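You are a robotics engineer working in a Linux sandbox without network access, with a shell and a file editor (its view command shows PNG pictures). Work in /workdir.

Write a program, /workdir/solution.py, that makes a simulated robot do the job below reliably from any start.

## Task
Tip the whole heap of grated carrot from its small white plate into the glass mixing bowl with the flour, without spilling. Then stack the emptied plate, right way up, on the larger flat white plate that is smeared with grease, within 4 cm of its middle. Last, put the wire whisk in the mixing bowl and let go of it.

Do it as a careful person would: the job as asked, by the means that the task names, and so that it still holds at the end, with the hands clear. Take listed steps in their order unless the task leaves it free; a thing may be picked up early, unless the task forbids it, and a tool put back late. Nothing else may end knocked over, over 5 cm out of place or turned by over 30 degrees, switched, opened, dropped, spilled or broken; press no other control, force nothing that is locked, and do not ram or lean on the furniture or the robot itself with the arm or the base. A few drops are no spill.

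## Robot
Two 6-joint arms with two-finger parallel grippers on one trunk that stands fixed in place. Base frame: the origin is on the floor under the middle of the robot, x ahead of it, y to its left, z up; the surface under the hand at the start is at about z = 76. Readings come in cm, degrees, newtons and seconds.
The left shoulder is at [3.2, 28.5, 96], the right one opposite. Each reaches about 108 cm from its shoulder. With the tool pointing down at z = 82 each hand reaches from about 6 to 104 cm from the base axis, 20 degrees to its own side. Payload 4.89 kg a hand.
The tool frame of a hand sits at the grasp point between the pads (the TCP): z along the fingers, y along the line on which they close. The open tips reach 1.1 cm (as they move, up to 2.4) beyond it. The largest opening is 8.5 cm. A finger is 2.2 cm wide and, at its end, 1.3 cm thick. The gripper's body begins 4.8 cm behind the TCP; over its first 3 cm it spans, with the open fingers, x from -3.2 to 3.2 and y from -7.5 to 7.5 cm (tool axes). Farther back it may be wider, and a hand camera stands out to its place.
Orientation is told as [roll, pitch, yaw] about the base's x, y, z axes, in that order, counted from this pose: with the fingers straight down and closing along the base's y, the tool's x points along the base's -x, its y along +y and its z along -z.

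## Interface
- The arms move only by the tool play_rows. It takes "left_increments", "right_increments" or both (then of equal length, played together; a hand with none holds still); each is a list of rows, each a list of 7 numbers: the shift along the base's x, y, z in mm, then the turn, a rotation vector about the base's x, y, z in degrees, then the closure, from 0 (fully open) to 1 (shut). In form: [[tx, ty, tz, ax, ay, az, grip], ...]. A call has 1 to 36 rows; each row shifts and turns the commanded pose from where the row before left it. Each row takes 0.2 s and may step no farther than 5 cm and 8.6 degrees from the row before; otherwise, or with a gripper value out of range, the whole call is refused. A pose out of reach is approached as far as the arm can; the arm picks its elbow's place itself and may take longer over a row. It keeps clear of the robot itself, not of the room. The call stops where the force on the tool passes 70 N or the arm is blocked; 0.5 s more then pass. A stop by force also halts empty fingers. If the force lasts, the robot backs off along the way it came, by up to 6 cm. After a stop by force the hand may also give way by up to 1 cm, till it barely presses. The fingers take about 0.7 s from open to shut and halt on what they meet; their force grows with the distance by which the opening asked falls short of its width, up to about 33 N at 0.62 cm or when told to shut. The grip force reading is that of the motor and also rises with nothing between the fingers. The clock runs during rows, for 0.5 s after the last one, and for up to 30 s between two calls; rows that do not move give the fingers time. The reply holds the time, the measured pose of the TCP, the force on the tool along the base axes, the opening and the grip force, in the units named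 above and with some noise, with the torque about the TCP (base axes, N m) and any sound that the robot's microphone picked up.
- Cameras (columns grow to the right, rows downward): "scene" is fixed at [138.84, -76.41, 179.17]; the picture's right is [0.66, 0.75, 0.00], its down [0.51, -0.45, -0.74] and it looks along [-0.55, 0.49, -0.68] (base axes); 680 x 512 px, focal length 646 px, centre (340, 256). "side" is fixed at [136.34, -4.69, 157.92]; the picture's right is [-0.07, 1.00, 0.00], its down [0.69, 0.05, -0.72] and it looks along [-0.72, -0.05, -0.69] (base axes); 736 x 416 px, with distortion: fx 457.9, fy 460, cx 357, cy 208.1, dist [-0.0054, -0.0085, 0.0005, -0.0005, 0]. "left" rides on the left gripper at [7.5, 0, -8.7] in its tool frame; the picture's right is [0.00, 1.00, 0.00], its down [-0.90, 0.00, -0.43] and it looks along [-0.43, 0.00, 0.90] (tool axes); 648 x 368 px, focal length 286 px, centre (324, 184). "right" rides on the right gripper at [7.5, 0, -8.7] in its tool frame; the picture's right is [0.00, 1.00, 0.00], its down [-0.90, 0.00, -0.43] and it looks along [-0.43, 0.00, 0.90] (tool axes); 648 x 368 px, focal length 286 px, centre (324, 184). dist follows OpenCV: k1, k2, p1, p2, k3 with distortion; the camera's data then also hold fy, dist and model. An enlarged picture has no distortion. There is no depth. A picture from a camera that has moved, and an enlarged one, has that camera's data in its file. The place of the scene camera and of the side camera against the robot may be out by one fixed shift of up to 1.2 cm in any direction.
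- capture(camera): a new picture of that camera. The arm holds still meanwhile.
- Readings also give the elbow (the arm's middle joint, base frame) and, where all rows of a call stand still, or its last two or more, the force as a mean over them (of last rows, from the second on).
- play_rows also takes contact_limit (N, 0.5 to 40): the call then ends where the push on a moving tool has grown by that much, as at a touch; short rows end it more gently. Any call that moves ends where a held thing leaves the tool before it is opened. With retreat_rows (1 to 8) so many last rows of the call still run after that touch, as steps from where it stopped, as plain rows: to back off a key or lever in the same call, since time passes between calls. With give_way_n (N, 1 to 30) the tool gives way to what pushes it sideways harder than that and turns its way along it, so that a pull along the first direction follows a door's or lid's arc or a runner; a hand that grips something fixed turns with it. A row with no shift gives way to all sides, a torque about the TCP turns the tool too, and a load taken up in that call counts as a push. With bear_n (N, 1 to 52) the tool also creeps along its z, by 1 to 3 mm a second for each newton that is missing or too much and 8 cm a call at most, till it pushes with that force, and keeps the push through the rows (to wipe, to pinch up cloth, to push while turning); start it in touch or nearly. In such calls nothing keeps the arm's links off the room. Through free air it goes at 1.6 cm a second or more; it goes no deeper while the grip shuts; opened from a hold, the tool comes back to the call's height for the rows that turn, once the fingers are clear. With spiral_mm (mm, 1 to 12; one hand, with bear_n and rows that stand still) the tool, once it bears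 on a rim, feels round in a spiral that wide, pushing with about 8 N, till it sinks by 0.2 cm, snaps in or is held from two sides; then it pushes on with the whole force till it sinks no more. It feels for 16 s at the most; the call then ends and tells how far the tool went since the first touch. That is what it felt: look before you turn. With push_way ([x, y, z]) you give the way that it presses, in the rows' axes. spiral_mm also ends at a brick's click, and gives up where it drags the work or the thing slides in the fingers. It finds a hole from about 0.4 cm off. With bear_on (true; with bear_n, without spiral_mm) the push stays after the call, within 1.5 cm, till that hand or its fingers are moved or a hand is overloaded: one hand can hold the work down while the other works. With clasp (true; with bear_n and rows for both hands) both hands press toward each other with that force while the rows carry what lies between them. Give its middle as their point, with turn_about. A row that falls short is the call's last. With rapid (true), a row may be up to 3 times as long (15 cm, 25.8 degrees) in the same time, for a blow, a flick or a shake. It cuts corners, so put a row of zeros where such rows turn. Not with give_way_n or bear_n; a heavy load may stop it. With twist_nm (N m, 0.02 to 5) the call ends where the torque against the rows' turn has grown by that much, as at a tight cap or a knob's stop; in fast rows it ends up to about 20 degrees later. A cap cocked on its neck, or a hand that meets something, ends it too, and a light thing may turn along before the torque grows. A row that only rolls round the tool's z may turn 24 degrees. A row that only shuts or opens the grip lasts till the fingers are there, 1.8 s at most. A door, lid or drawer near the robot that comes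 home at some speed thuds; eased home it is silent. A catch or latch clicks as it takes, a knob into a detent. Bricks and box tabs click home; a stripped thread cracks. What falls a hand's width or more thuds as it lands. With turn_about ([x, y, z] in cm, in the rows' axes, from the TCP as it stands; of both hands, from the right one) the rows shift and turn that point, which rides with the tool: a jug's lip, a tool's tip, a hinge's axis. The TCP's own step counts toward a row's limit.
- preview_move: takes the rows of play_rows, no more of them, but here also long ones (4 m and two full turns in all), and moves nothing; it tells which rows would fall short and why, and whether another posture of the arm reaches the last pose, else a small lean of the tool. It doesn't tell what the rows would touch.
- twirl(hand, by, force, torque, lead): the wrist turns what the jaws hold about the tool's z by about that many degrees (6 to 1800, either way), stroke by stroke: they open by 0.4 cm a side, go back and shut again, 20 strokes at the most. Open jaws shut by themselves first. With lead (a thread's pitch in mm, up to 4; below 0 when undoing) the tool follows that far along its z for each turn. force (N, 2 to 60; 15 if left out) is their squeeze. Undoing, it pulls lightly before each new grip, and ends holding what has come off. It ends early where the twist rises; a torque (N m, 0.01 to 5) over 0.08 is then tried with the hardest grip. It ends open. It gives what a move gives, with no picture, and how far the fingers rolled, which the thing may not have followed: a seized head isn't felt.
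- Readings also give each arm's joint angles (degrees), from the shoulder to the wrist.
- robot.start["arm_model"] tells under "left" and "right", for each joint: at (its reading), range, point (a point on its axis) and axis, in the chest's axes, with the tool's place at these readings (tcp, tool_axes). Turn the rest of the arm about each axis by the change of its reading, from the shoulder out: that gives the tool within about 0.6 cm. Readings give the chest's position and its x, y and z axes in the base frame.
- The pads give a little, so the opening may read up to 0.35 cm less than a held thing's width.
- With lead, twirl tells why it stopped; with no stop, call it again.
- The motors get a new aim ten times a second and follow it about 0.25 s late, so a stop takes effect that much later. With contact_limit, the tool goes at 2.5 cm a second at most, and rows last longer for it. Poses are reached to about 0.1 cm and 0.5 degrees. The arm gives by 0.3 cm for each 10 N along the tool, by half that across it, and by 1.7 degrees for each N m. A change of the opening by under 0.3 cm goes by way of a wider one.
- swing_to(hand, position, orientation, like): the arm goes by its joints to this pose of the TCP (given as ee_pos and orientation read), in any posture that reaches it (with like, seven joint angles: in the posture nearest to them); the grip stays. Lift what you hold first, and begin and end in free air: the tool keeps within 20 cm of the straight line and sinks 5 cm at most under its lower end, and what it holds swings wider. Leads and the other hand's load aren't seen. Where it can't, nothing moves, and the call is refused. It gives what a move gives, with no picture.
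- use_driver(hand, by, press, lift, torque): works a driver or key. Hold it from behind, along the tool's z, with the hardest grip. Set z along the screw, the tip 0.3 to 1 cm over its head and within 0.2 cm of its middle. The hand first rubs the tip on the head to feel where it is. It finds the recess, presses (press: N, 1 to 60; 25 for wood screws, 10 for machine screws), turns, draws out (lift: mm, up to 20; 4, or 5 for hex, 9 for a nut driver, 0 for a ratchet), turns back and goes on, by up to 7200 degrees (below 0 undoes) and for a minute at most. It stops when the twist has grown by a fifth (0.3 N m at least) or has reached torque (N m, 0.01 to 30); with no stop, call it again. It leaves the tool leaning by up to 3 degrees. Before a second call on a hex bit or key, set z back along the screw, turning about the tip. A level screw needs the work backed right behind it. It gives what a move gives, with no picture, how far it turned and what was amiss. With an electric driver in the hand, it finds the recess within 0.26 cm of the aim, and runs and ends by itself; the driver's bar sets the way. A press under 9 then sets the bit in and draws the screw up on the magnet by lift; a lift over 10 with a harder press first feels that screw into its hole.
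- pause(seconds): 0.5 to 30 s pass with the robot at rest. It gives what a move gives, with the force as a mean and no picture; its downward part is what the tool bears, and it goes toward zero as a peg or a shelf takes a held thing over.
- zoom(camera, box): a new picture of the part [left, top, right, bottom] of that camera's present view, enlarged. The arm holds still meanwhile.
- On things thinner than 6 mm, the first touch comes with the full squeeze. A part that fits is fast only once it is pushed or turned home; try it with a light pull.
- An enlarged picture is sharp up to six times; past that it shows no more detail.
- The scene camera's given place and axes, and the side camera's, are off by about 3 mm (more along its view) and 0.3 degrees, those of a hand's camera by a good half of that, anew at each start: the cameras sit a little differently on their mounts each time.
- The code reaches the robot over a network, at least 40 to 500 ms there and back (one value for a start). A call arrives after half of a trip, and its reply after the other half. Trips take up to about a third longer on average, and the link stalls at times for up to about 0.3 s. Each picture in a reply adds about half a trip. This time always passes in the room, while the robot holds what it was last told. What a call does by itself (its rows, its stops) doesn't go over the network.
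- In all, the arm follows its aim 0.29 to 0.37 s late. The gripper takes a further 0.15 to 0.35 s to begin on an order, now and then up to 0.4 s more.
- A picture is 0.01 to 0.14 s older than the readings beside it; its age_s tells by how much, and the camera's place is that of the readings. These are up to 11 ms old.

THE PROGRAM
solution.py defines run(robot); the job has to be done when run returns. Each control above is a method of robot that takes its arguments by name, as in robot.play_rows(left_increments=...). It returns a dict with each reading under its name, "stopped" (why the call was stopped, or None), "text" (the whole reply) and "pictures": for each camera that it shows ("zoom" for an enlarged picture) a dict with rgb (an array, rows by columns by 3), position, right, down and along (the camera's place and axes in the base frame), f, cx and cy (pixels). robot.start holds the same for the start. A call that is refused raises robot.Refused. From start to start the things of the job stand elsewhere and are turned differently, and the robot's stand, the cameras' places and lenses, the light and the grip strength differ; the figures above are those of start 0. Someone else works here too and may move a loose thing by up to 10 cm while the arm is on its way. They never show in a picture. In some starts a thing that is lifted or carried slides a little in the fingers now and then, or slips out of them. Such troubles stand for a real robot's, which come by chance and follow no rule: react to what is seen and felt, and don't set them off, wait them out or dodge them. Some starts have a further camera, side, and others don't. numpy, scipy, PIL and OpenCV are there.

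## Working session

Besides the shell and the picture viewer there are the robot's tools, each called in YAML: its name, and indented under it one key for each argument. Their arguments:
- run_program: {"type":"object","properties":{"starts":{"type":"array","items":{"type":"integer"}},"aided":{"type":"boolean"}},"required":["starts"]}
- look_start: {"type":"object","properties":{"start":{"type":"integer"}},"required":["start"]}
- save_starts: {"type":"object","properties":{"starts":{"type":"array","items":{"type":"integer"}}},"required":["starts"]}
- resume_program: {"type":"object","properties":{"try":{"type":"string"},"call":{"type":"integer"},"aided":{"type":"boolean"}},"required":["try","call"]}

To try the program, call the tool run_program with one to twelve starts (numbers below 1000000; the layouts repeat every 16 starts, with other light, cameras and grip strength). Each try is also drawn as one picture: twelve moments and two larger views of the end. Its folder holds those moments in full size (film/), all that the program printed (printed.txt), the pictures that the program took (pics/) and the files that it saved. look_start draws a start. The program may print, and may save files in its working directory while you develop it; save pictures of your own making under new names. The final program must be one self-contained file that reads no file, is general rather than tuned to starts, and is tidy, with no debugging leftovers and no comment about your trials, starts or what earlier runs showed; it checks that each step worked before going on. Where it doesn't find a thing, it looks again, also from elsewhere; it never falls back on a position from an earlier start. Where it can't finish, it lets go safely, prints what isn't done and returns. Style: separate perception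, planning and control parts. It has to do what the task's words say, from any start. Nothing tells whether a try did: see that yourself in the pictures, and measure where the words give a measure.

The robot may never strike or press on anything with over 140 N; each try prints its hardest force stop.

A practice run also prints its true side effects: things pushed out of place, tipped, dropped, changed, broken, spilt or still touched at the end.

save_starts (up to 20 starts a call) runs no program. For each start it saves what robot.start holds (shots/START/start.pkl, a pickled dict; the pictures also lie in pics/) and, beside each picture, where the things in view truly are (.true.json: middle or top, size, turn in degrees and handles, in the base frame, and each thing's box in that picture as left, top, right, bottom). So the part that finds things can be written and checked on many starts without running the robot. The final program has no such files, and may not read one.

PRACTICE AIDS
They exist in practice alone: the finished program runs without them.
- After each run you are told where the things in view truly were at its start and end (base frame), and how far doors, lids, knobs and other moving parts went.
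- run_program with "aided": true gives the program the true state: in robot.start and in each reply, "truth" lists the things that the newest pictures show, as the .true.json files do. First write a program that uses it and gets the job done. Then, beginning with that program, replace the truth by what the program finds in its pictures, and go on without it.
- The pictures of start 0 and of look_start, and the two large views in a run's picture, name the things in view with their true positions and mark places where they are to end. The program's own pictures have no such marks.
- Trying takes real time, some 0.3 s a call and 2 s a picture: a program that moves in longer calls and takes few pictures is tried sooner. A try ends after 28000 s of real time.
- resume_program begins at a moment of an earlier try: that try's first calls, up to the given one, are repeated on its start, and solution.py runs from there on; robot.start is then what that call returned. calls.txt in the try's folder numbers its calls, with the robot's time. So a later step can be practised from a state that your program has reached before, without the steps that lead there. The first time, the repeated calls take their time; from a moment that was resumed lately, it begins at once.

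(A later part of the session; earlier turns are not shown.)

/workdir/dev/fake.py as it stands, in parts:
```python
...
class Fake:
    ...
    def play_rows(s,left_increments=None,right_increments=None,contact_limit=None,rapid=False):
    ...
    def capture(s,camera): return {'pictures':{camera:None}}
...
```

```bash
cd /workdir; cat src/a_head.py src/c_plan.py
```

```text
"""Tip the grated carrot into the mixing bowl, stack its plate, put the whisk in the bowl.

Lengths are in cm and angles in degrees, in the robot's base frame. A pose is a 4 x 4 matrix.
The file has four parts: geometry, perception, planning and control.
"""
from contextlib import suppress
from dataclasses import dataclass, replace
from itertools import product

import cv2
import numpy as np
from scipy import fft
from scipy.spatial.transform import Rotation

# ======================================================================================
# Geometry: the things of the job, poses and the arms
# ======================================================================================

TABLE = 76.0
X, Y, UP = np.eye(3)


@dataclass(frozen=True)
class Round:
    """An upright round thing, told by its rim: radius, height over the floor and middle."""
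    name: str
    radius: float
    z: float
    x: float = 0.0
    y: float = 0.0

    @property
    def middle(self):
        return np.array([self.x, self.y, self.z])

    def distance(self, other):
        return float(np.hypot(self.x - other.x, self.y - other.y))

    def at(self, point):
        return replace(self, x=float(point[0]), y=float(point[1]))


DISH = Round("carrot plate", 8.45, TABLE + 3.05)
PLATTER = Round("greasy plate", 9.9, TABLE + 2.0)
BOWL = Round("mixing bowl", 9.95, TABLE + 9.0)
OBSTACLES = (Round("mug", 4.2, TABLE + 9.0), Round("white bowl", 7.6, TABLE + 7.0),
             Round("bottle", 4.3, TABLE + 22.3))
STACKED_DISH = replace(DISH, z=DISH.z + 0.55)
DISH_DEPTH, DISH_FOOT = 3.0, 4.4            # from its rim down to its foot; the foot's radius
BOWL_INSIDE = 8.3                           # radius of the bowl's wall at half its height

# The whisk's frame lies in the middle of its handle, with x towards the wires.
WHISK = "whisk"
HANDLE_RADIUS, BULB_RADIUS, WHISK_TIP = 0.92, 2.9, 19.5
WHISK_RISE, HANDLE_HEIGHT = 5.0, TABLE + 1.5    # as it lies, propped up by its wires

OPENING, LINK_RADIUS = 8.5, 4.5
TIP_REACH = 2.4                             # of the shut fingers, beyond the TCP
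PAD_MIDDLE = 1.2 * UP
TOOL_DOWN = np.diag([-1.0, 1.0, -1.0, 1.0])


def shift(vector):
    pose = np.eye(4)
    pose[:3, 3] = vector
    return pose


def turn(axis, angle):
    pose = np.eye(4)
    pose[:3, :3] = Rotation.from_rotvec(np.radians(angle) * np.asarray(axis, float)).as_matrix()
    return pose


def heading(azimuth):
    return np.array([np.cos(np.radians(azimuth)), np.sin(np.radians(azimuth)), 0.0])


def azimuth_of(vector):
    return float(np.degrees(np.arctan2(vector[1], vector[0])))


def place_of(pose):
    return pose[..., :3, 3]


def carry(poses, points):
    """Points of a frame, told in the base frame for one pose or for a stack of them."""
    return points @ np.swapaxes(poses[..., :3, :3], -1, -2) + poses[..., None, :3, 3]


def step_between(a, b):
    """The shift and the rotation vector, both in base axes, that lead from a to b."""
    spin = Rotation.from_matrix(b[:3, :3] @ a[:3, :3].T).as_rotvec(degrees=True)
    return place_of(b) - place_of(a), spin


def densify(poses, step=2.0, angle=5.0):
    """A path through the poses whose steps are no longer than the given ones."""
    path = [poses[0]]
    for a, b in zip(poses, poses[1:]):
        move, spin = step_between(a, b)
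        count = max(1, int(np.ceil(max(np.linalg.norm(move) / step, np.linalg.norm(spin) / angle))))
        share = np.arange(1, count + 1)[:, None] / count
        part = np.tile(np.eye(4), (count, 1, 1))
        part[:, :3, :3] = Rotation.from_rotvec(share * spin, degrees=True).as_matrix() @ a[:3, :3]
        part[:, :3, 3] = place_of(a) + share * move
        path.extend(part)


def eased(poses, step, angle):
    """Like densify, but gathering and losing speed gently, and ending at rest."""
    fine = densify(poses, step / 8, angle / 8)
    index, last = [0], len(fine) - 1
    while index[-1] < last:
        pace = min(8, 2 * len(index), max(1, int(np.sqrt(4 * (last - index[-1])) - 1)))
        index.append(min(last, index[-1] + pace))
    return fine[index + [last]]


def circle(radius, count=72):
    angle = np.linspace(0, 2 * np.pi, count, endpoint=False)
    return radius * np.stack([np.cos(angle), np.sin(angle), 0 * angle], axis=1)


def balls(points, radius):
    points = np.atleast_2d(np.asarray(points, float))
    return np.column_stack([points, np.full(len(points), radius)])


def carry_balls(pose, spheres):
    return np.column_stack([carry(pose, spheres[:, :3]), spheres[:, 3]])


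def gripper_balls(width):
    """Spheres (x, y, z, radius) that cover the gripper, its camera and the wrist."""
    half, back = width / 2, 1.3 * (width / OPENING) ** 2
    fingers = [[0, side * y, z - back, radius] for side in (-1, 1) for y, z, radius in (
        (half + 0.6, 1.4, 1.3), (half + 0.6, -0.6, 1.4), (half + 2.2, -2.7, 1.9),
        (5.3 + width / 9, -6.8, 1.9))]
    body = [[0, 0, -6.0, 2.6], [0, 0, -8.0, 3.6], [0, 0, -11.5, 4.0], [0, 0, -16, 4.1],
            [0, 0, -21, 4.2], [0, 0, -26, 4.3], [8.0, 0, -9.8, 2.4], [5.0, 0, -11, 1.5]]
    return np.array(fingers + body)


DISH_BALLS = np.vstack([balls(circle(DISH.radius - 0.2, 24), 0.3),
                        balls(circle(6.4, 16) - 1.1 * UP, 0.4),
                        balls(circle(DISH_FOOT, 12) - (DISH_DEPTH - 0.3) * UP, 0.3)])
WHISK_BALLS = np.vstack([balls(np.outer([-6.5, -3, 0, 3, 6], X), 1.1), balls(9.5 * X, 1.7),
                         balls(np.outer([13, 16.6], X), BULB_RADIUS)])


class Kinematics:
    """Closed-form joint angles and link places of one arm, from the robot's arm model."""

    def __init__(self, start, side):
        model = start["arm_model"][side]
        point, axis = np.array(model["point"]), np.array(model["axis"])
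        self.mirror = np.array([1.0, -1.0 if side == "left" else 1.0, 1.0])
        self.base = point[0] + np.array(start["chest position"])
        self.limits = np.delete(np.array(model["range"]), 2, axis=0)
        self.upper = np.linalg.norm(np.cross(point[3] - point[1], axis[1]))
        self.fore = np.linalg.norm(np.cross(point[4] - point[3], axis[1]))
        self.offset = abs((point[5] - point[0]) @ axis[1])
        self.wrist = abs((point[6] - point[5]) @ axis[5])
        self.tool = abs((np.array(model["tcp"]) - point[5]) @ axis[6])

    def solve(self, poses, wrist_over):
        """Joint angles, their least distance from a limit or singularity, and link spheres.

        With wrist_over the wrist hangs over a level tool and so stays clear of the table.
        """
        tool_x, tool_z = poses[:, :3, 0] * self.mirror, poses[:, :3, 2] * self.mirror
        centre = (place_of(poses) - self.base) * self.mirror - self.tool * tool_z
        span = np.hypot(centre[:, 0], centre[:, 1])
        q1 = np.arctan2(centre[:, 1], centre[:, 0]) - np.arcsin(np.minimum(1, self.offset / span))
        out = np.stack([np.cos(q1), np.sin(q1), 0 * q1], axis=1)
        across = np.cross(UP, out)
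        q5 = np.arccos(np.clip((tool_z * across).sum(1), -1, 1)) * (-1 if wrist_over else 1)
        sign = np.sign(q5)
        slant = np.arctan2(-sign * tool_z[:, 2], sign * (tool_z * out).sum(1))
        link = np.sin(slant)[:, None] * out + np.cos(slant)[:, None] * UP
        joint = centre - self.wrist * link - self.offset * across
        far, high = (joint * out).sum(1), joint[:, 2]
        bend = (far ** 2 + high ** 2 - self.upper ** 2 - self.fore ** 2) / (2 * self.upper * self.fore)
        q3 = np.arccos(np.clip(bend, -1, 1))
        q2 = np.arctan2(far, high) - np.arctan2(self.fore * np.sin(q3),
                                                self.upper + self.fore * np.cos(q3))
        q6 = np.arctan2((np.cross(-link, tool_x) * tool_z).sum(1), -(link * tool_x).sum(1))
        joints = np.degrees(np.stack([q1, q2, q3, np.pi / 2 + q2 + q3 - slant, q5, q6], axis=1))
        wrap = self.limits[3].mean() - 180
        joints[:, 3] = (joints[:, 3] - wrap) % 360 + wrap
        slack = np.minimum(joints - self.limits[:, 0], self.limits[:, 1] - joints).min(axis=1)
        slack = np.minimum.reduce([slack, np.abs(joints[:, 4]) - 8, 172 - np.abs(joints[:, 4]),
                                   (joints[:, 2] - 12) * 0.7, (span - 22) * 3])
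        slack = np.where(bend > 1, slack - 100 * (bend - 1), slack)
        elbow = self.upper * (np.sin(q2)[:, None] * out + np.cos(q2)[:, None] * UP)
        links = [centre - reach * link for reach in (5.0, 10.0, 13.0)]
        links += [joint + reach * across for reach in (8.0, 3.0, -2.0)]
        links += [joint + share * (elbow - joint) for share in np.arange(1, 7) / 6]
        return joints, slack, np.stack(links, axis=1) * self.mirror + self.base


# ======================================================================================
# Planning: poses and paths that are in reach and keep clear of the other things
# ======================================================================================

PINCH_GAP, PINCH_DEPTH = 1.4, 2.9       # the pads' opening; how far they go over the dish's rim
PINCH_DIP, HELD_DIP = 35.0, 28.0        # of the tool against the dish: going in, and once shut
CARRY_HEIGHT = BOWL.z + 5.8             # of the dish's rim, so that its foot clears the bowl
SAFE_TILT, FULL_TILT = 25.0, 120.0      # nothing slides yet; the dish's wall hangs plumb
SHAKES = (9.0, 14.0, 14.0)              # strokes that loosen the shreds that cling
WHISK_GAP = 4.2
WHISK_PITCH, WHISK_REST_PITCH = 19.0, 22.0      # as it is let go in the bowl; as it settles
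ARM_GAP = 3.0


class Reach:
    """Rates paths of one hand, with its load, among the things and beside the other arm."""

    def __init__(self, arm, wrist_over, things, width=0.5, load=None, beside=None):
        self.arm, self.wrist_over, self.things, self.beside = arm, wrist_over, things, beside
        self.balls = gripper_balls(width) if load is None else np.vstack([gripper_balls(width), load])

    def spheres(self, path):
        """Middles, for each pose of the path, and radii of spheres that cover hand and arm."""
        links = self.arm.solve(path, self.wrist_over)[2]
        return (np.concatenate([carry(path, self.balls[:, :3]), links], axis=1),
                np.concatenate([self.balls[:, 3], np.full(links.shape[1], LINK_RADIUS)]))

    def swept(self, path):
        points, radii = self.spheres(np.asarray(path))
        return np.column_stack([points.reshape(-1, 3), np.tile(radii, len(points))])

    def clearance(self, path):
        points, radii = self.spheres(path)
        gaps = [points[:, len(self.balls):, 2].min() - LINK_RADIUS - TABLE]
        for thing in self.things:
            aside = np.hypot(points[..., 0] - thing.x, points[..., 1] - thing.y) - thing.radius
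            over = points[..., 2] - thing.z
            gap = np.where((aside > 0) & (over > 0), np.hypot(aside, over), np.maximum(aside, over))
            gaps.append((gap - radii).min())
        if self.beside is not None:
            apart = np.linalg.norm(points[:, :, None] - self.beside[:, :3], axis=-1)
            gaps.append((apart - self.beside[:, 3] - radii[:, None]).min() - ARM_GAP)
        return min(gaps)

    def merit(self, path, room=3.5):
        """Up to 1 for a path with room to spare; under 0 for one that would hit or fall short."""
        joints, slack, _ = self.arm.solve(path, self.wrist_over)
        if np.abs(np.diff(joints, axis=0)).max(initial=0) > 60:
            return -1.0
        return min(1.0, self.clearance(path) / room, (slack.min() - 2) / 16)

    def route(self, start, goal):
        """The best of the straight way and some detours upwards and towards the shoulder."""
        move, spin = step_between(start, goal)
        middle = shift(place_of(start) + move / 2) @ turn(spin, 0.5) @ shift(-place_of(start)) @ start
        inward = -heading(azimuth_of(place_of(middle) - self.arm.base))
        top = max(start[2, 3], goal[2, 3])
        ways = [(0.0, [start, goal])]
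        for back, rise in product((0, 6, 12, 20), (0, 6, 14)):
            cost = 0.02 + 0.004 * (back + rise)
            ways.append((cost, [start, shift(back * inward + rise * UP) @ middle, goal]))
            over = [shift(back * inward + (top + rise - end[2, 3]) * UP) @ end for end in (start, goal)]
            ways.append((cost + 0.03, [start, *over, goal]))
        return best_of((self.merit(densify(way, 3, 8)[1:], 3.0), cost, way) for cost, way in ways)


def best_of(options):
    """Of (merit, cost, plan) the plan with the most merit less its cost; None if none works."""
    working = [(merit - cost, index, plan) for index, (merit, cost, plan) in enumerate(options)
               if merit > 0]
    return max(working)[2] if working else None


def apart_from(thing, things):
    """The things that do not stand on or under the given one."""
    return [other for other in things if other.distance(thing) > thing.radius]


def leaning_pose(place, azimuth, lean):
    """The tool pointing down, but leaning by that much towards the azimuth."""
    return shift(place) @ turn(UP, azimuth) @ turn(Y, -lean) @ TOOL_DOWN


def looking_pose(target, azimuth, off_vertical, distance):
    """A tool pose that shows the target in the free part of the hand camera's picture."""
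    sight = leaning_pose(target, azimuth, off_vertical)[:3, 2]
    return leaning_pose(target - distance * sight, azimuth, off_vertical - 14) @ shift([-7.5, 0, 8.7])


def plan_look(reach, target, azimuth, off_vertical, distance):
    """The looking pose nearest to the wished one that is free and in reach."""
    options = []
    for aside, lower, farther in product((0, -15, 15, -30, 30), (0, -10, 10, 20), (0, 7, 15, 25)):
        pose = looking_pose(target, azimuth + aside, off_vertical + lower, distance + farther)
        options.append((reach.merit(pose[None], 7.0), abs(aside) / 500 + abs(lower) / 200 + farther / 150, pose))
    return best_of(options)


def rim_pinch(camera_side, dip, depth):
    """The tool's pose in the dish's frame: pads about the wall, at the dish's -x side."""
    along = turn(Y, dip)[:3, 0]
    pose = shift(-DISH.radius * X + (depth - TIP_REACH) * along)
    pose[:3, :3] = np.column_stack([camera_side * Y, np.cross(along, camera_side * Y), along])
    return pose


def pinch_depth(grip):
    """How far the fingertips reach over the rim of a dish that sits so in the tool."""
    x, y, z = carry(np.linalg.inv(grip), TIP_REACH * UP[None])[0]
    return np.array([DISH.radius - np.hypot(x, y), 0, z]) @ turn(Y, HELD_DIP)[:3, 0]


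def level_pose(middle, azimuth):
    return shift(middle) @ turn(UP, azimuth)


@dataclass
class Grasp:
    """Tool poses on the way to a thing, and the thing's pose in the tool once it is held."""
    hover: np.ndarray
    way_down: list
    way_in: list
    grip: np.ndarray


def plan_pinch(arm, dish, bowl, things):
    """Choose where to pinch the rim, and on which side the camera leaves room to pour.

    Once the tips are over the rim, the lower finger rises to the wall, clear of the table.
    """
    others = apart_from(dish, things)
    reach, outward, options = Reach(arm, True, others, PINCH_GAP), azimuth_of(dish.middle - arm.base), []
    raised = shift(0.45 * turn(Y, PINCH_DIP)[:3, 2])
    for side in (-1, 1):
        grip = np.linalg.inv(rim_pinch(side, HELD_DIP, PINCH_DEPTH - 0.1))
        onward = max(merit - cost for merit, cost, _ in pour_options(arm, grip, bowl, others))
        outside, entry, deep = (rim_pinch(side, PINCH_DIP, depth) for depth in (-2.1, 0.8, PINCH_DEPTH))
        for aside in np.arange(-90, 91, 3.0):
            frame = level_pose(dish.middle, outward + aside)
            hover, ready = frame @ shift([-2, 0, 14]) @ outside, frame @ outside
            way_in = [frame @ entry, frame @ raised @ entry, frame @ raised @ deep]
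            merit = reach.merit(densify([hover, ready, *way_in, shift(12 * UP) @ way_in[-1]], 3), 3.0)
            options.append((min(merit, onward), abs(aside) / 400 + (1 - merit) / 5,
                            Grasp(hover, [ready], way_in, grip)))
    return best_of(options)


@dataclass
class Pour:
    """The dish tips about its lip, which stays just short of the bowl's middle."""
    bowl: Round
    grip: np.ndarray
    lip: float          # the lip's angle on the dish, from the side opposite the fingers
    azimuth: float      # the way the carrot slides at first
    swing: float        # by how much that way turns until the full tilt

    def tool(self, tilt):
        azimuth = self.azimuth + self.swing * np.clip((tilt - 20) / (FULL_TILT - 20), 0, 1)
        short = np.interp(tilt, (0, 80, FULL_TILT), (2.0, 2.0, 3.0))
        height = np.interp(tilt, (0, SAFE_TILT, 60, FULL_TILT),
                           (CARRY_HEIGHT, self.bowl.z + 3.0, self.bowl.z, self.bowl.z - 0.3))
        lip = level_pose([self.bowl.x, self.bowl.y, height] - short * heading(azimuth), azimuth)
        fingers = azimuth_of(self.grip[:3, :3].T @ place_of(self.grip))
        return (lip @ turn(Y, tilt) @ shift(-DISH.radius * X) @ turn(UP, -self.lip - fingers)
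                @ np.linalg.inv(self.grip))

    def path(self, first, last, step=3.0):
        count = 1 + int(np.ceil(abs(last - first) / step))
        return [self.tool(tilt) for tilt in np.linspace(first, last, count)]

    @property
    def hover(self):
        return shift(7 * UP) @ self.tool(0)

    @property
    def sweep(self):
        path = self.path(0, FULL_TILT, 15)
        return np.array([self.hover, *path, shift(max(SHAKES) * UP) @ path[-1]])


def pour_options(arm, grip, bowl, things):
    """Ways to tip the dish sideways, with the camera's side up, as (merit, cost, pour)."""
    loaded = Reach(arm, True, apart_from(bowl, things), load=carry_balls(grip, DISH_BALLS))
    bare = Reach(arm, True, [bowl])
    camera_side, outward = np.sign(grip[0, 1]), azimuth_of(bowl.middle - arm.base)
    for lip, aside, swing in product((55, 65, 75, 85), range(-50, 41, 10), (-30, -15, 0, 15, 30)):
        pour = Pour(bowl, grip, -camera_side * lip, outward + aside - camera_side * lip, swing)
        path = pour.sweep
        merit = min(loaded.merit(path), bare.merit(path, 2.0))
        yield merit, (lip - 55) / 300 + abs(swing) / 300 + abs(aside) / 1000, pour


@dataclass
class Placing:
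    """Tool poses over a place and with the load at rest there, and the hand's next move."""
    hover: np.ndarray
    rest: np.ndarray
    onward: np.ndarray

    @property
    def sweep(self):
        return densify([self.hover, self.rest], 5, 10)


def plan_set_down(arm, grip, dish, things, now):
    """Set the dish down at the given place, its far side first, and draw the fingers out."""
    others = apart_from(dish, things)
    loaded = Reach(arm, True, others, load=carry_balls(grip, DISH_BALLS))
    bare, tool, options = Reach(arm, True, others, 2.6), np.linalg.inv(grip), []
    for azimuth in np.arange(-60, 140, 5.0):
        foot = level_pose(dish.middle - DISH_DEPTH * UP, azimuth) @ shift(DISH_FOOT * X) @ turn(Y, 4)
        rest = foot @ shift(DISH_DEPTH * UP - DISH_FOOT * X) @ turn(UP, -azimuth_of(-place_of(tool))) @ tool
        placing = Placing(shift(13 * UP) @ rest, rest, 0.8 * UP - 4.8 * heading(azimuth_of(rest[:3, 2])))
        clear = shift(placing.onward + 0.6 * UP) @ rest
        merit = min(loaded.merit(placing.sweep),
                    bare.merit(densify([rest, clear, shift(14 * UP) @ clear], 3), 2.5))
        options.append((merit, abs(azimuth - azimuth_of(now[:3, 2])) / 600, placing))
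    return best_of(options)


def plan_pick(arm, whisk, bowl, things):
    """Grip the whisk's handle across, leaning towards the wires so that the bowl is in reach."""
    reach, azimuth, options = Reach(arm, False, things, WHISK_GAP), azimuth_of(whisk[:3, 0]), []
    facing = azimuth + 180 * (heading(azimuth) @ (place_of(whisk) - arm.base) < 0)
    hover = plan_look(reach, carry(whisk, 3 * X[None])[0], facing, 15, 33)
    for lean, flip, along in product((40, 34, 28, 20, 10, 0, -15), (0, 180), (-1.0, -2.5)):
        tips = carry(whisk, np.array([[along, 0, -1.0]]))[0] + 0.8 * abs(np.sin(np.radians(lean))) * UP
        grasp = leaning_pose(tips, azimuth, lean) @ turn(UP, flip) @ shift((0.1 - TIP_REACH) * UP)
        ready = grasp @ shift(-5.0 * UP)
        pick = Grasp(hover, [shift(10 * UP) @ ready, ready], [grasp], np.linalg.inv(grasp) @ whisk)
        merit = reach.merit(densify([*pick.way_down, grasp, shift(16 * UP) @ grasp], 3), 2.0)
        if merit > 0:
            merit = min(merit, max(option[0] for option in lay_options(arm, pick.grip, bowl, things)))
        options.append((merit, abs(lean - 28) / 200 + flip / 1000 + abs(along) / 30, pick))
    return best_of(options)


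def on_rim(bowl, azimuth):
    """Where a whisk that points that way across the bowl's middle bears on the rim."""
    return level_pose(bowl.middle - (bowl.radius - 0.4) * heading(azimuth), azimuth)


def settled_whisk(bowl, azimuth):
    return on_rim(bowl, azimuth) @ turn(Y, WHISK_REST_PITCH) @ shift([-1.4, 0, HANDLE_RADIUS + 0.25])


def lay_options(arm, grip, bowl, things):
    """Ways to lean the whisk on the rim with its wires in the bowl, as (merit, cost, placing)."""
    reach = Reach(arm, False, apart_from(bowl, things), WHISK_GAP, carry_balls(grip, WHISK_BALLS))
    to_tip = (bowl.radius - 0.4 + BOWL_INSIDE) / np.cos(np.radians(WHISK_PITCH)) - 2.2
    tool = shift([to_tip - WHISK_TIP, 0, HANDLE_RADIUS]) @ np.linalg.inv(grip)
    for aside in np.arange(-60, 61, 5.0):
        rim = on_rim(bowl, azimuth_of(bowl.middle - arm.base) + aside)
        pitched = rim @ turn(Y, WHISK_PITCH)
        lay = Placing(rim @ shift([-1, 0, 7.5]) @ tool, pitched @ tool, 4.0 * pitched[:3, 0])
        home = shift(0.7 * lay.onward) @ lay.rest
        path = [lay.hover, shift(2 * UP) @ lay.rest, lay.rest, home, home @ shift(-7 * UP)]
        yield reach.merit(densify(path, 3), 3.0), abs(aside) / 400, lay
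```

```bash
cd /workdir; cat src/b_see.py; cat dev/tail.py
```

```text
# ======================================================================================
# Perception: outlines of known size, found where the lines of several pictures agree
# ======================================================================================

FAINTEST_LINE = 0.002       # in the logarithm of brightness
GREY, REDNESS = (1 / 3, 1 / 3, 1 / 3), (0.5, -0.5, 0.0)     # weights of red, green and blue
BALL_SKIN = np.array([way for way in product((-1, 0, 1), repeat=3) if any(way)], float)
BALL_SKIN /= np.linalg.norm(BALL_SKIN, axis=1, keepdims=True)


def camera_pose(picture):
    pose = shift(picture["position"])
    pose[:3, :3] = np.column_stack([picture["right"], picture["down"], picture["along"]])
    return pose


def skins(spheres):
    """A cloud of points on the surface of each sphere."""
    return spheres[:, None, :3] + spheres[:, None, 3:] * BALL_SKIN


class Grid:
    """A square raster around the origin of a pose: columns go along its x, rows along its y."""

    def __init__(self, pose, reach, cell):
        self.pose, self.cell, self.half = pose, cell, int(np.ceil(reach / cell))
        self.size = 2 * self.half + 1
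        self.x, self.y = np.meshgrid(*[cell * np.arange(-self.half, self.half + 1)] * 2)

    def place(self, index):
        return carry(self.pose, np.array([[self.x.flat[index], self.y.flat[index], 0.0]]))[0]

    def peaks(self, scores, count, apart=3.0):
        """The best places that lie apart from each other, as indices into the scores."""
        scores = scores.copy()
        for _ in range(count):
            index = scores.argmax()
            yield index
            scores[np.hypot(self.x - self.x.flat[index], self.y - self.y.flat[index]) < apart] = -1.0


class View:
    """One picture with its camera, less the parts that the given clouds of points hide."""

    def __init__(self, picture, blockers=()):
        self.pose = pose = camera_pose(picture)
        lens = np.array([[picture["f"], 0, picture["cx"] - 0.5],
                         [0, picture["f"], picture["cy"] - 0.5], [0, 0, 1]])
        self.eye, self.focal, self.matrix = place_of(pose), picture["f"], lens @ pose[:3, :3].T
        self.log = np.log(picture["rgb"].astype(np.float32) + 12)
        self.clear = np.ones(self.log.shape[:2], np.uint8)
        for cloud in blockers:
            pixels, depth = self.project(cloud)
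            if (depth > 1).mean() > 0.7:
                outline = cv2.convexHull(np.clip(pixels[depth > 1], -3e4, 3e4).astype(np.int32))
                cv2.fillConvexPoly(self.clear, outline, 0)

    def project(self, points):
        ray = (points - self.eye) @ self.matrix.T
        return ray[..., :2] / np.maximum(ray[..., 2:], 1e-3), ray[..., 2]

    def plan(self, image, grid):
        """The image as it falls on the grid, and where the grid is in sight."""
        stride = grid.cell * self.focal / np.linalg.norm(place_of(grid.pose) - self.eye)
        if stride > 1.5:
            image = cv2.GaussianBlur(image, (0, 0), 0.35 * stride)
        warp = self.matrix @ np.column_stack([grid.cell * grid.pose[:3, :2], grid.place(0) - self.eye])
        size, flags, steps = (grid.size, grid.size), cv2.WARP_INVERSE_MAP, np.arange(grid.size)
        ahead = warp[2, 0] * steps + warp[2, 1] * steps[:, None] + warp[2, 2] > 1
        sight = cv2.warpPerspective(self.clear, warp, size, flags=flags | cv2.INTER_NEAREST) * ahead
        return (cv2.warpPerspective(image, warp, size, flags=flags | cv2.INTER_LINEAR,
                                    borderMode=cv2.BORDER_REPLICATE), sight.astype(np.float32))


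class Lines:
    """For each place of a plane and each direction: how much a line stands out there.

    The filters are long and thin, so a faint outline shows even where stripes cross it.
    """

    def __init__(self, views, grid, directions, width, length, shade=GREY):
        self.grid, self.directions = grid, directions
        size = fft.next_fast_len(grid.size + 16)
        u, v = np.meshgrid(*[2 * np.pi * fft.fftfreq(size, grid.cell).astype(np.float32)] * 2)
        bands = []
        for angle in np.arange(directions, dtype=np.float32) * np.float32(np.pi / directions):
            across = (u * np.cos(angle) + v * np.sin(angle)) * float(width)
            along = (v * np.cos(angle) - u * np.sin(angle)) * float(length)
            bands.append(np.maximum(across, 0) ** 1.5 * np.exp(-(across ** 2 + along ** 2) / 2))
        box = (2 * int(1.8 / grid.cell) + 1,) * 2
        self.strength = np.zeros((directions, grid.size, grid.size), np.float32)
        self.sight = np.zeros((grid.size, grid.size), np.float32)
        for view in views:
            image, sight = view.plan(view.log @ np.float32(shade), grid)
            sight = cv2.erode(sight, np.ones((5, 5)))
            if not sight.any():
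                continue
            spectrum = fft.fft2(np.pad(image, (0, size - grid.size), mode="edge"))
            for plane, band in zip(self.strength, bands):
                energy = np.abs(fft.ifft2(spectrum * band))[:grid.size, :grid.size]
                usual = cv2.blur(cv2.blur(energy, box), box)
                excess = sight * (energy - usual) / (energy + usual + FAINTEST_LINE)
                plane += excess - sight * (excess.sum() / sight.sum())
            self.sight += sight

    def along(self, strokes, window, azimuth=0.0):
        """The mean strength on strokes (x, y, normal), for each place of a smaller grid."""
        total, sight = np.zeros((2, window.size, window.size), np.float32)
        corners = np.rint(strokes[:, :2] @ turn(UP, azimuth)[:2, :2].T / window.cell).astype(int)
        for (column, row), normal in zip(corners + self.grid.half - window.half, strokes[:, 2]):
            part = np.s_[row:row + window.size, column:column + window.size]
            total += self.strength[round((normal + azimuth) / 180 * self.directions) % self.directions][part]
            sight += self.sight[part]
        return total / (sight + 0.4 * len(strokes))

    def around(self, loops, eye):
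        """The mean strength on each closed curve in space, as it is seen from the eye."""
        grid, inward = self.grid, np.linalg.inv(self.grid.pose)
        loops, eye = carry(inward, loops), carry(inward, eye[None])[0]
        flat = (eye + (loops - eye) * eye[2] / (eye[2] - loops[..., 2:]))[..., :2]
        way_x, way_y = (np.roll(flat, 1, axis=1) - np.roll(flat, -1, axis=1)).T
        normal = np.rint(np.arctan2(way_x, -way_y) / np.pi * self.directions).astype(int)
        column, row = np.clip(np.rint(flat / grid.cell).astype(int) + grid.half, 0, grid.size - 1).T
        total = self.strength[normal % self.directions, row, column].sum(axis=0)
        return total / (self.sight[row, column].sum(axis=0) + 0.2 * len(row))


def ring_strokes(radius, count):
    return circle(radius, count) + np.outer(np.arange(count) * 360 / count, UP)


# For each thing: the score that proves it, and its rings as (depth, radius, line width, shade).
OUTLINES = {"carrot plate": (0.34, [(0.25, 8.4, 0.1, GREY)]),
            "greasy plate": (0.25, [(0.0, 9.9, 0.1, GREY)]),
            "mixing bowl": (0.30, [(0.1, 9.95, 0.1, GREY), (7.75, 7.2, 0.25, GREY)]),   # rim, flour
            "mug": (0.38, [(0.2, 3.8, 0.2, GREY)]),
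            "white bowl": (0.36, [(0.3, 7.4, 0.2, GREY)]),
            "bottle": (0.28, [(0.3, 3.8, 0.25, REDNESS)])}                              # its cap


def best_places(views, thing, reach, cell, count=1):
    """Where, within reach of the thing, its rings are best seen, as (score, thing)."""
    window, scores = Grid(shift(thing.middle), reach, cell), 0.0
    for depth, radius, width, shade in OUTLINES[thing.name][1]:
        width = max(width, cell)
        directions = 24 if width < 0.15 else 12
        grid = Grid(shift(thing.middle - depth * UP), reach + radius + 2, cell)
        lines = Lines(views, grid, directions, width, 0.8, shade)
        scores += lines.along(ring_strokes(radius, 4 * directions), window)
    scores = cv2.GaussianBlur(scores, (0, 0), 1.0)
    return [(float(scores.flat[index]), thing.at(window.place(index)))
            for index in window.peaks(scores, count)]


def find_round(views, thing, reach):
    """The thing where it clearly stands, within reach of the given place; else None."""
    fits = [best_places(views, rough, 1.0, 0.1)[0]
            for _, rough in best_places(views, thing, reach, 0.22, count=2)]
    (rival, _), (score, found) = sorted(fits, key=lambda fit: fit[0])
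    proof = OUTLINES[thing.name][0]
    return found if score >= min(proof, max(0.6 * proof, 1.5 * rival)) else None


def slid(grip, amounts):
    """Poses of the dish in the tool, turned about the pads (x, y, z) and drawn out of them."""
    poses = np.tile(shift(PAD_MIDDLE), (len(amounts), 1, 1))
    poses[:, :3, :3] = Rotation.from_rotvec(amounts[:, :3], degrees=True).as_matrix()
    poses[:, 2, 3] += amounts[:, 3]
    return poses @ shift(-PAD_MIDDLE) @ grip


def find_held_dish(views, tool, grip):
    """How the dish sits in the tool, near the given grip; None if its rim is not seen."""
    rim = circle(DISH.radius - 0.1, 90) - 0.1 * UP
    steps = np.array(list(product(*[np.linspace(-1, 1, count) for count in (13, 13, 5, 9)])))
    best, span = np.zeros(4), np.array([20.0, 24.0, 6.0, 2.0])
    for width in (0.3, 0.2, 0.1, 0.1):
        trials = best + span * steps
        rims, scores = carry(tool @ slid(grip, trials), rim), 0.0
        for view in views:
            facing = Grid(shift(place_of(tool @ grip) - view.eye) @ view.pose, 16, 0.09)
            scores += Lines([view], facing, 24, width, 0.6).around(rims, view.eye) / len(views)
        best, span = trials[scores.argmax()], 0.45 * span
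    return slid(grip, best[None])[0] if scores.max() > 0.25 else None


def carrot_share(view, pose, radius):
    """The share of a disc, as far as it is in sight, that is far more orange than the rest."""
    disc = np.zeros_like(view.clear)
    outline = view.project(carry(pose, circle(radius)))[0]
    cv2.fillConvexPoly(disc, cv2.convexHull(np.clip(outline, -3e4, 3e4).astype(np.int32)), 1)
    colours = view.log[disc & view.clear > 0]
    if not len(colours):
        return 0.0
    redness = colours[:, :1] - colours[:, 1:]
    return float(np.all(redness > np.percentile(redness, 30, axis=0) + (0.2, 0.5), axis=1).mean())


WHISK_PROOF = 0.32
HANDLE_SIDES = np.array(list(product(np.linspace(-4.8, 4.8, 7), (-HANDLE_RADIUS, HANDLE_RADIUS), [90])))
HANDLE_INSIDE = np.array(list(product(np.linspace(-5, 5, 6), [0], (-45, -22, 0, 22, 45))))
WIRES = np.array([[x, slope * (x - 5.0), 90 + np.degrees(np.arctan(slope))]
                  for x, slope in product((7.5, 9, 10.5, 12, 13.5), (-0.27, -0.11, 0.11, 0.27))])


def whisk_scores(views, window, azimuths):
    """Scores of the handle and of the wires, for each azimuth and each place of the window."""
    grid = Grid(window.pose, window.half * window.cell + 15, window.cell)
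    long = Lines(views, grid, 36 if window.cell < 0.15 else 24, window.cell, 0.9)
    short = Lines(views, grid, 8, window.cell, 0.45)
    handle = [long.along(HANDLE_SIDES, window, azimuth) - 0.7 * short.along(HANDLE_INSIDE, window, azimuth)
              for azimuth in azimuths]
    return np.array(handle), np.array([long.along(WIRES, window, azimuth) for azimuth in azimuths])


def fit_whisk(views, whisk):
    """The whisk's pose close to the given one, in that pose's plane, and its score."""
    window, azimuths = Grid(whisk, 2.2, 0.11), np.arange(-7.5, 7.6, 1.5)
    handle, wires = whisk_scores(views, window, azimuths)
    best, index = divmod(int((handle + wires).argmax()), window.size ** 2)
    pose = whisk @ shift([window.x.flat[index], window.y.flat[index], 0]) @ turn(UP, azimuths[best])
    return float(min(handle[best].flat[index], 2.5 * wires[best].flat[index])), pose


def lying_whisk(place, azimuth):
    return shift([place[0], place[1], HANDLE_HEIGHT]) @ turn(UP, azimuth) @ turn(Y, -WHISK_RISE)


def find_whisk(views, around, reach):
    """The whisk's pose on the table, within reach of the given place; else None."""
    window = Grid(shift([*around[:2], HANDLE_HEIGHT + 0.3]), reach, 0.2)
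    azimuths = np.arange(0, 360, 7.5)
    handle, wires = whisk_scores(views, window, azimuths)
    scores, fits = handle + 1.5 * wires, []
    for index in window.peaks(scores.max(axis=0), 3, apart=4.0):
        azimuth = azimuths[scores.reshape(len(azimuths), -1)[:, index].argmax()]
        fits += [fit_whisk(views, lying_whisk(window.place(index), azimuth + back)) for back in (0, 180)]
    score, pose = max(fits, key=lambda fit: fit[0])
    return pose if score >= WHISK_PROOF else None


import pickle as _pk, inspect as _in
_N=open('notes.txt','w'); _T={}; _J=[]
_NAMES={'carrot plate':'plate','mixing bowl':'glass mixing bowl','greasy plate':'used side plate'}
def _who(): return '/'.join(f.function for f in _in.stack(0)[2:6] if f.function not in('<lambda>','<genexpr>','<listcomp>','persist','run','approach','_w'))
def _note(*a): print(*a,file=_N,flush=True)
class _Spy:
    def __init__(s,r): s._r=r; s.start=r.start; s.Refused=r.Refused; s._take(r.start)
    def _take(s,rep):
        for t in rep.get('truth') or []: _T[t['name']]=t
        return rep
    def __getattr__(s,n): return lambda **k: s._take(getattr(s._r,n)(**k))
_bp=best_places; _fits=[]
def best_places(views,thing,reach,cell,count=1):
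    r=_bp(views,thing,reach,cell,count); _fits.append(r[0][0])
    if 'afar' in _who(): _note('afar %.2f'%r[0][0])
    return r
_fr=find_round
def find_round(views,thing,reach):
    r=_fr(views,thing,reach); t=_T.get(_NAMES.get(thing.name))
    _note('round',thing.name.replace(' ','_'),_who(),'%.2f %.2f'%(max(_fits[-2:]),min(_fits[-2:])),'none' if r is None else '%.2f %.2f'%((r.x-t['centre'][0],r.y-t['centre'][1]) if t else (r.x-thing.x,r.y-thing.y)))
    return r
_fh=find_held_dish
def find_held_dish(views,tool,grip):
    g=_fh(views,tool,grip); t=_T.get('plate')
    if g is None: _note('held none')
    else:
        D=tool@g; _note('held',_who(),'depth %.1f'%pinch_depth(g),'change',np.round(place_of(g)-place_of(grip),1),*(['err',np.round((np.array(t['centre'])-carry(D,np.array([-1.45*UP]))[0])@tool[:3,:3],1),'tilt %.0f/%s'%(np.degrees(np.arccos(np.clip(D[2,2],-1,1))),t['tilt'])] if t else []))
    return g
_cs=carrot_share
def carrot_share(*a):
    r=_cs(*a); _note('carrot %.4f'%r); return r
_fw=fit_whisk
def fit_whisk(views,w):
    r=_fw(views,w); who=_who()
    if 'find_whisk' not in who: _note('whiskfit',who,'%.2f'%r[0],np.round(place_of(np.linalg.inv(w)@r[1]),1))
    else: _fits.append(r[0])
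    return r
_fk=find_whisk
def find_whisk(views,around,reach):
    r=_fk(views,around,reach); t=_T.get('whisk')
    _note('whisk',_who(),np.round(sorted(_fits[-6:])[::-1][:3],2),'none' if r is None else (np.round(carry(np.linalg.inv(r),np.array([t['centre']]))[0][:2]-(5.95,-0.12),2),round((azimuth_of(r[:3,0])-t['yaw']+90)%180-90,1)) if t else '')
    return r
_feel=Hand.feel
def _f(s,*poses,**k):
    r=_feel(s,*poses,**k); _note('feel',_who(),r,'left %.2f'%np.linalg.norm(place_of(s.pose)-place_of(poses[-1])),'w',s.width); return r
Hand.feel=_f
_tk=Hand.take
def _t(s,load,lift):
    try: _tk(s,load,lift)
    finally: _note('take',load.name,s.width)
Hand.take=_t
def run(robot):
    job=Job(_Spy(robot)); job.run(); _note('time',job.right.reading['time_s'])
```

```bash
cd /workdir; ls runs | tail; ls runs/016* ; for d in runs/016*/*; do echo $d; ls $d | head -20; done | head -60
```

```text
014_start0
014_start10
014_start13
014_start6
015_start0
015_start1
016_start10
016_start2
016_start6
016_start9
runs/016_start10:
calls.txt
film
film.png
notes.txt
pics
printed.txt
solution.py

runs/016_start2:
calls.txt
film
film.png
notes.txt
pics
printed.txt
solution.py

runs/016_start6:
calls.txt
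film
film.png
notes.txt
pics
printed.txt
solution.py

runs/016_start9:
calls.txt
film
film.png
notes.txt
pics
printed.txt
solution.py
runs/016_start10/calls.txt
runs/016_start10/calls.txt
runs/016_start10/film
00_0s.png
01_13s.png
02_53s.png
03_66s.png
04_86s.png
05_102s.png
06_130s.png
07_147s.png
08_175s.png
09_198s.png
10_232s.png
11_248s.png
runs/016_start10/film.png
runs/016_start10/film.png
runs/016_start10/notes.txt
runs/016_start10/notes.txt
runs/016_start10/pics
000_left.json
000_left.png
000_right.json
000_right.png
000_scene.json
000_scene.png
000_side.json
000_side.png
002_right.json
002_right.png
004_left.json
004_left.png
007_right.json
007_right.png
009_left.json
009_left.png
012_right.json
012_right.png
014_left.json
014_left.png
runs/016_start10/printed.txt
runs/016_start10/printed.txt
runs/016_start10/solution.py
runs/016_start10/solution.py
runs/016_start2/calls.txt
runs/016_start2/calls.txt
runs/016_start2/film
00_0s.png
01_19s.png
02_57s.png
03_78s.png
04_106s.png
05_131s.png
06_147s.png
07_179s.png
08_217s.png
09_263s.png
10_317s.png
11_367s.png
runs/016_start2/film.png
```

```bash
cd /workdir; cut -c1-220 runs/016_start6/calls.txt | sed -n 30,90p; cat runs/016_start6/notes.txt; cat runs/016_start6/printed.txt; ls runs/016_start6/pics | grep png | tr '\n' ' '
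```

```text
30 83.8 s capture
31 86.6 s play_rows
32 86.6 s capture
33 89.2 s play_rows
34 89.3 s capture
35 91.9 s play_rows
36 91.9 s capture
37 94.5 s play_rows
38 94.6 s capture
39 97.3 s play_rows
40 97.4 s capture
41 102.3 s play_rows
42 104.9 s play_rows
43 108.9 s swing_to
44 112.8 s play_rows
45 112.9 s capture
46 115.5 s play_rows
47 122.8 s play_rows
48 122.8 s capture
49 128.3 s play_rows
50 129.4 s play_rows
51 131.1 s play_rows
52 134.4 s play_rows
53 138.5 s play_rows
54 142.4 s play_rows
55 142.5 s capture
56 142.6 s zoom
57 146.8 s play_rows
58 148.5 s play_rows
59 148.6 s zoom
60 152.5 s play_rows
61 152.5 s zoom
62 157.6 s play_rows
63 162.3 s play_rows
64 162.4 s capture
65 165.3 s play_rows
66 165.4 s capture
67 168.3 s play_rows
68 168.4 s capture
69 175.7 s play_rows
70 175.8 s zoom
71 179.7 s play_rows
72 184.7 s play_rows
73 184.7 s capture
74 184.8 s zoom
75 189.2 s play_rows
76 190.6 s play_rows
77 193.3 s play_rows
78 193.3 s capture
79 193.4 s zoom
80 199.3 s play_rows
81 201.3 s play_rows
82 204.0 s play_rows
83 206.7 s play_rows
84 206.7 s capture
85 206.8 s zoom
86 210.6 s play_rows
87 215.2 s play_rows
88 215.3 s zoom
89 219.1 s play_rows
90 221.7 s play_rows
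round carrot_plate search/survey/tip_carrot 0.42 0.13 0.08 -0.52
round greasy_plate search/survey/tip_carrot 0.43 0.18 0.08 -0.14
round mixing_bowl search/survey/tip_carrot 0.38 0.16 -0.02 -0.26
round mug search/survey/tip_carrot 0.43 0.23 13.10 -0.56
round white_bowl search/survey/tip_carrot 0.52 0.19 7.48 -28.82
round bottle search/survey/tip_carrot 0.26 0.11 38.62 -4.30
whisk search/survey/tip_carrot [0.51 0.38 0.22] (array([0.6 , 0.41]), -2.5)
round mug relocate/pick_up_dish 0.21 0.19 none
round white_bowl relocate/pick_up_dish 0.23 0.13 -0.98 1.54
round bottle relocate/pick_up_dish 0.17 0.12 none
round carrot_plate relocate/pick_up_dish 0.48 0.10 -0.36 -0.08
round carrot_plate confirm/pick_up_dish/tip_carrot 0.37 0.10 -0.80 -0.40
feel pick_up_dish/tip_carrot False left 0.20 w 1.44
take carrot plate 0.02
feel withdraw False left 0.12 w 0.02
feel withdraw False left 0.00 w 8.54
round carrot_plate search/survey/tip_carrot 0.41 0.12 0.14 -0.52
round mug relocate/pick_up_dish 0.23 0.19 none
round white_bowl relocate/pick_up_dish 0.19 0.19 none
round bottle relocate/pick_up_dish 0.16 0.12 none
round carrot_plate relocate/pick_up_dish 0.45 0.19 -0.30 -0.08
round carrot_plate confirm/pick_up_dish/tip_carrot 0.36 0.11 -0.74 -0.28
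feel pick_up_dish/tip_carrot False left 0.11 w 1.36
take carrot plate 0.46
held look_at_dish_over/tip_carrot depth 1.8 change [-0.   0.3  0.8] err [ 0.2  0.2 -0.2] tilt 3/4
round mug relocate/look_at_dish_over 0.25 0.21 none
round white_bowl relocate/look_at_dish_over 0.22 0.17 none
round bottle relocate/look_at_dish_over 0.30 0.28 -0.10 -0.12
round mixing_bowl relocate/look_at_dish_over 0.53 0.15 -0.14 -0.16
afar 0.57
afar 0.53
carrot 0.0381
carrot 0.0067
carrot 0.0029
carrot 0.0036
held look_at_dish_over/stack_dish depth 1.7 change [ 0.1 -0.1  0.1] err [-0.1  0.2  0. ] tilt 4/4
round mug relocate/look_at_dish_over 0.44 0.12 -0.22 0.00
round white_bowl relocate/look_at_dish_over 0.39 0.10 1.32 -1.66
round bottle relocate/look_at_dish_over 0.09 0.08 none
round greasy_plate relocate/look_at_dish_over 0.46 0.11 -0.14 -0.12
round greasy_plate confirm/stack_dish 0.46 0.15 -0.14 -0.02
feel set_dish_down/stack_dish True left 1.30 w 0.38
round carrot_plate stack_dish 0.43 0.07 -0.18 0.08
round greasy_plate stack_dish 0.35 0.08 -0.08 0.00
whisk relocate_whisk/pick_up_whisk [0.76 0.73 0.34] (array([-0.33,  0.09]), -1.0)
whiskfit pick_up_whisk/put_whisk 0.67 [-0.6  0.   0. ]
feel pick_up_whisk/put_whisk False left 0.11 w 4.21
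take whisk 0.01
feel withdraw False left 0.01 w 8.52
feel withdraw False left 0.10 w 0.01
whisk relocate_whisk/pick_up_whisk [0.77 0.64 0.55] (array([-0.07,  0.09]), 0.0)
whiskfit pick_up_whisk/put_whisk 0.69 [1.2 0.  0. ]
feel pick_up_whisk/put_whisk False left 0.15 w 4.27
take whisk 1.84
round mug relocate/lay_whisk 0.51 0.24 0.44 0.34
round white_bowl relocate/lay_whisk 0.17 0.17 none
round bottle relocate/lay_whisk 0.37 0.15 -0.88 -0.12
round mixing_bowl relocate/lay_whisk 0.50 0.16 0.16 -0.38
round mixing_bowl confirm/lay_whisk/put_whisk 0.40 0.11 0.04 -0.38
feel lay_whisk/put_whisk True left 1.93 w 1.84
feel lay_whisk/put_whisk True left 2.77 w 1.84
whiskfit whisk_in_bowl/put_whisk 0.49 [0.4 0.  0. ]
time 322.6
Trying to tip the carrot into the bowl: the carrot plate slipped out of the fingers.
Trying to put the whisk in the bowl: the whisk slipped out of the fingers.
The job is done.
000_left.png 000_right.png 000_scene.png 000_side.png 002_right.png 004_left.png 007_right.png 009_left.png 012_right.png 014_left.png 021_right.png 026_right.png 040_right.png 042_left.png 045_right.png 047_left.png 050_right.png 052_left.png 059_right.png 064_right.png 073_right.png 074_zoom.png 078_zoom.png 080_zoom.png 084_right.png 086_right.png 089_right.png 091_zoom.png 095_right.png 096_zoom.png 101_right.png 102_zoom.png 108_right.png 109_zoom.png 113_zoom.png 118_left.png 127_zoom.png 132_left.png 141_left.png 142_zoom.png 146_left.png 147_zoom.png 158_left.png 159_zoom.png 
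```

```bash
cd /workdir; cut -c1-220 runs/016_start2/calls.txt | sed -n 28,80p; cat runs/016_start2/printed.txt; grep -v '^round' runs/016_start2/notes.txt
```

```text
28 88.3 s zoom
29 92.5 s play_rows
30 95.1 s play_rows
31 95.4 s zoom
32 99.8 s play_rows
33 100.2 s zoom
34 105.8 s play_rows
35 110.8 s play_rows
36 111.2 s capture
37 114.6 s play_rows
38 115.0 s capture
39 118.3 s play_rows
40 118.7 s capture
41 122.2 s play_rows
42 127.0 s play_rows
43 128.2 s play_rows
44 130.9 s play_rows
45 139.2 s play_rows
46 139.6 s capture
47 140.1 s zoom
48 145.3 s play_rows
49 146.9 s play_rows
50 147.4 s zoom
51 151.7 s play_rows
52 152.0 s zoom
53 157.4 s play_rows
54 162.4 s play_rows
55 162.8 s capture
56 166.2 s play_rows
57 166.6 s capture
58 170.0 s play_rows
59 170.4 s capture
60 173.8 s play_rows
61 178.8 s play_rows
62 180.3 s play_rows
63 182.2 s play_rows
64 187.8 s play_rows
65 193.2 s play_rows
66 193.5 s capture
67 194.0 s zoom
68 198.8 s play_rows
69 200.5 s play_rows
70 200.9 s zoom
71 205.3 s play_rows
72 205.6 s zoom
73 211.2 s play_rows
74 216.2 s play_rows
75 216.5 s capture
76 220.0 s play_rows
77 220.3 s capture
78 223.8 s play_rows
79 224.1 s capture
80 229.5 s play_rows
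Trying to tip the carrot into the bowl: the right hand did not get there (it fell short).
Trying to tip the carrot into the bowl: the right hand did not get there (it fell short).
The job is done.
whisk search/survey/tip_carrot [0.56 0.45 0.19] (array([-0.18, -0.02]), -1.0)
feel pick_up_dish/tip_carrot False left 0.05 w 1.36
take carrot plate 0.38
held look_at_dish_over/tip_carrot depth 2.6 change [ 0.3  0.5 -0.2] err [-0.2  0.  -0. ] tilt 5/4
afar 0.44
afar 0.39
carrot 0.0390
carrot 0.0175
carrot 0.0044
feel withdraw False left 1.13 w 0.38
feel withdraw False left 0.00 w 8.52
held look_at_dish_over/tip_carrot depth 2.4 change [-0.1  0.   0.2] err [-0.1  0.  -0.4] tilt 0/1
afar 0.42
afar 0.36
carrot 0.0042
carrot 0.0044
carrot 0.0039
feel withdraw False left 0.74 w 0.38
feel withdraw False left 0.00 w 8.52
held look_at_dish_over/tip_carrot depth 2.4 change [-0.1 -0.  -0. ] err [-0.1  0.  -0.3] tilt 0/1
afar 0.42
afar 0.35
carrot 0.0037
carrot 0.0033
carrot 0.0029
carrot 0.0020
held look_at_dish_over/stack_dish depth 2.6 change [ 0.  -0.  -0.1] err [-0.1  0.1 -0.1] tilt 4/5
feel set_dish_down/stack_dish True left 1.65 w 0.38
whisk relocate_whisk/pick_up_whisk [0.68 0.66 0.25] (array([-0.04, -0.06]), -1.0)
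whiskfit pick_up_whisk/put_whisk 0.54 [-1.  -0.1  0. ]
feel pick_up_whisk/put_whisk False left 0.19 w 4.24
take whisk 1.83
feel lay_whisk/put_whisk True left 2.22 w 1.83
feel lay_whisk/put_whisk True left 2.10 w 1.83
whiskfit whisk_in_bowl/put_whisk 0.45 [-1.3  0.2  0. ]
time 367.1
```

```bash
cd /workdir; cp solution.py tmp/sol_016.py; cat > tmp/sd_test.py <<'EOF'
import numpy as np
from scipy.spatial.transform import Rotation as R
def run(robot):
    def show(tag, r):
        c = robot.capture(camera="left"); T={t['name']:t for t in c.get('truth') or []}
        f=lambda n:(np.round(T[n]['centre'],2).tolist(),T[n].get('tilt')) if n in T else None
        print(tag, r.get('stopped'), np.round(r['right_ee_pos'],2).tolist(), 'F',r['right_ft_force'],'w',r['right_width'],'dish',f('plate'),'platter',f('used side plate'))
    def rows(d, n, g0, g1=None, **k):
        g=np.linspace(g0, g0 if g1 is None else g1, n)
        return robot.play_rows(right_increments=[[*(10*np.array(d)/n),0,0,0,float(np.clip(1-x/8.5,0,1))] for x in g], **k)
    s=robot.start
    P=R.from_euler('xyz',s['right_orientation'],degrees=True).as_matrix()@np.diag([-1,1,-1]); z=P[:,2]; h=np.array([z[0],z[1],0]); h/=np.linalg.norm(h)
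    print('dip',np.degrees(np.arcsin(-z[2])))
    show('start', rows([0,0,0],3,0))
    r=rows([0,0,-7],28,0,contact_limit=2.5); show('touch',r)
    show('still', rows([0,0,0],4,0))
    show('letgo', rows([0,0,0.6],6,r['right_width']+0.2,2.6))
    show('still', rows([0,0,0],4,2.6))
    for i in range(4): show('out', rows(np.array([0,0,0.2])-1.2*h,3,2.6))
EOF
cp tmp/sd_test.py solution.py
```

```text
(no output)
```

resume_program:
  try: "016_start6"
  call: 74
  aided: true

```text
start 6: the program ran to its end; ended at 203 s after 18 calls; force stops 0; side effects: none; picture: runs/017_start6/film.png
truly, at the start (base frame, cm): plate middle [95.9, -16.8, 77.6], turned -90.0 degrees; glass mixing bowl middle [98.3, 2.5, 80.5], turned -90.0 degrees; used side plate middle [58.4, -12.9, 77.0], turned -171.0 degrees; whisk middle [84.4, 21.2, 77.9], turned -11.0 degrees
truly, at the end (base frame, cm): plate middle [58.1, -14.2, 78.1], turned -96.0 degrees; glass mixing bowl middle [98.3, 2.5, 80.5], turned -90.0 degrees; used side plate middle [58.4, -12.9, 77.0], turned -171.0 degrees; whisk middle [84.4, 21.2, 77.9], turned -11.0 degrees; cereal bowl middle [79.5, -33.5, 79.4], turned -90.0 degrees; mug middle [83.8, -4.0, 80.4], turned 134.0 degrees
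dip 34.79781658509313
start None [49.94, -13.91, 93.95] F [0.0, 0.5, -1.9] w 0.4 dish ([59.2, -13.4, 91.0], 5) platter ([58.4, -12.9, 77.0], 0)
touch None [49.98, -14.03, 86.96] F [-0.2, -0.2, -2.2] w 0.4 dish ([59.3, -13.5, 84.0], 6) platter ([58.4, -12.9, 77.0], 0)
still None [49.99, -14.02, 86.97] F [-0.5, 0.1, -0.6] w 0.4 dish ([59.3, -13.5, 84.0], 6) platter ([58.4, -12.9, 77.0], 0)
letgo None [49.99, -13.89, 87.54] F [0.5, -0.2, 0.0] w 2.59 dish ([58.1, -14.2, 78.1], 0) platter ([58.4, -12.9, 77.0], 0)
still None [49.99, -13.9, 87.53] F [-0.6, -0.5, -0.3] w 2.59 dish ([58.1, -14.2, 78.1], 0) platter ([58.4, -12.9, 77.0], 0)
out None [48.72, -14.13, 87.65] F [-0.1, 0.1, 0.5] w 2.59 dish ([58.1, -14.2, 78.1], 0) platter ([58.4, -12.9, 77.0], 0)
out None [47.52, -14.16, 87.92] F [-0.1, -0.6, 0.2] w 2.59 dish ([58.1, -14.2, 78.1], 0) platter ([58.4, -12.9, 77.0], 0)
out None [46.37, -14.11, 88.24] F [0.0, -0.4, 0.0] w 2.59 dish ([58.1, -14.2, 78.1], 0) platter ([58.4, -12.9, 77.0], 0)
out None [45.19, -14.21, 88.44] F [-0.1, 1.0, 0.1] w 2.59 dish ([58.1, -14.2, 78.1], 0) platter ([58.4, -12.9, 77.0], 0)
```

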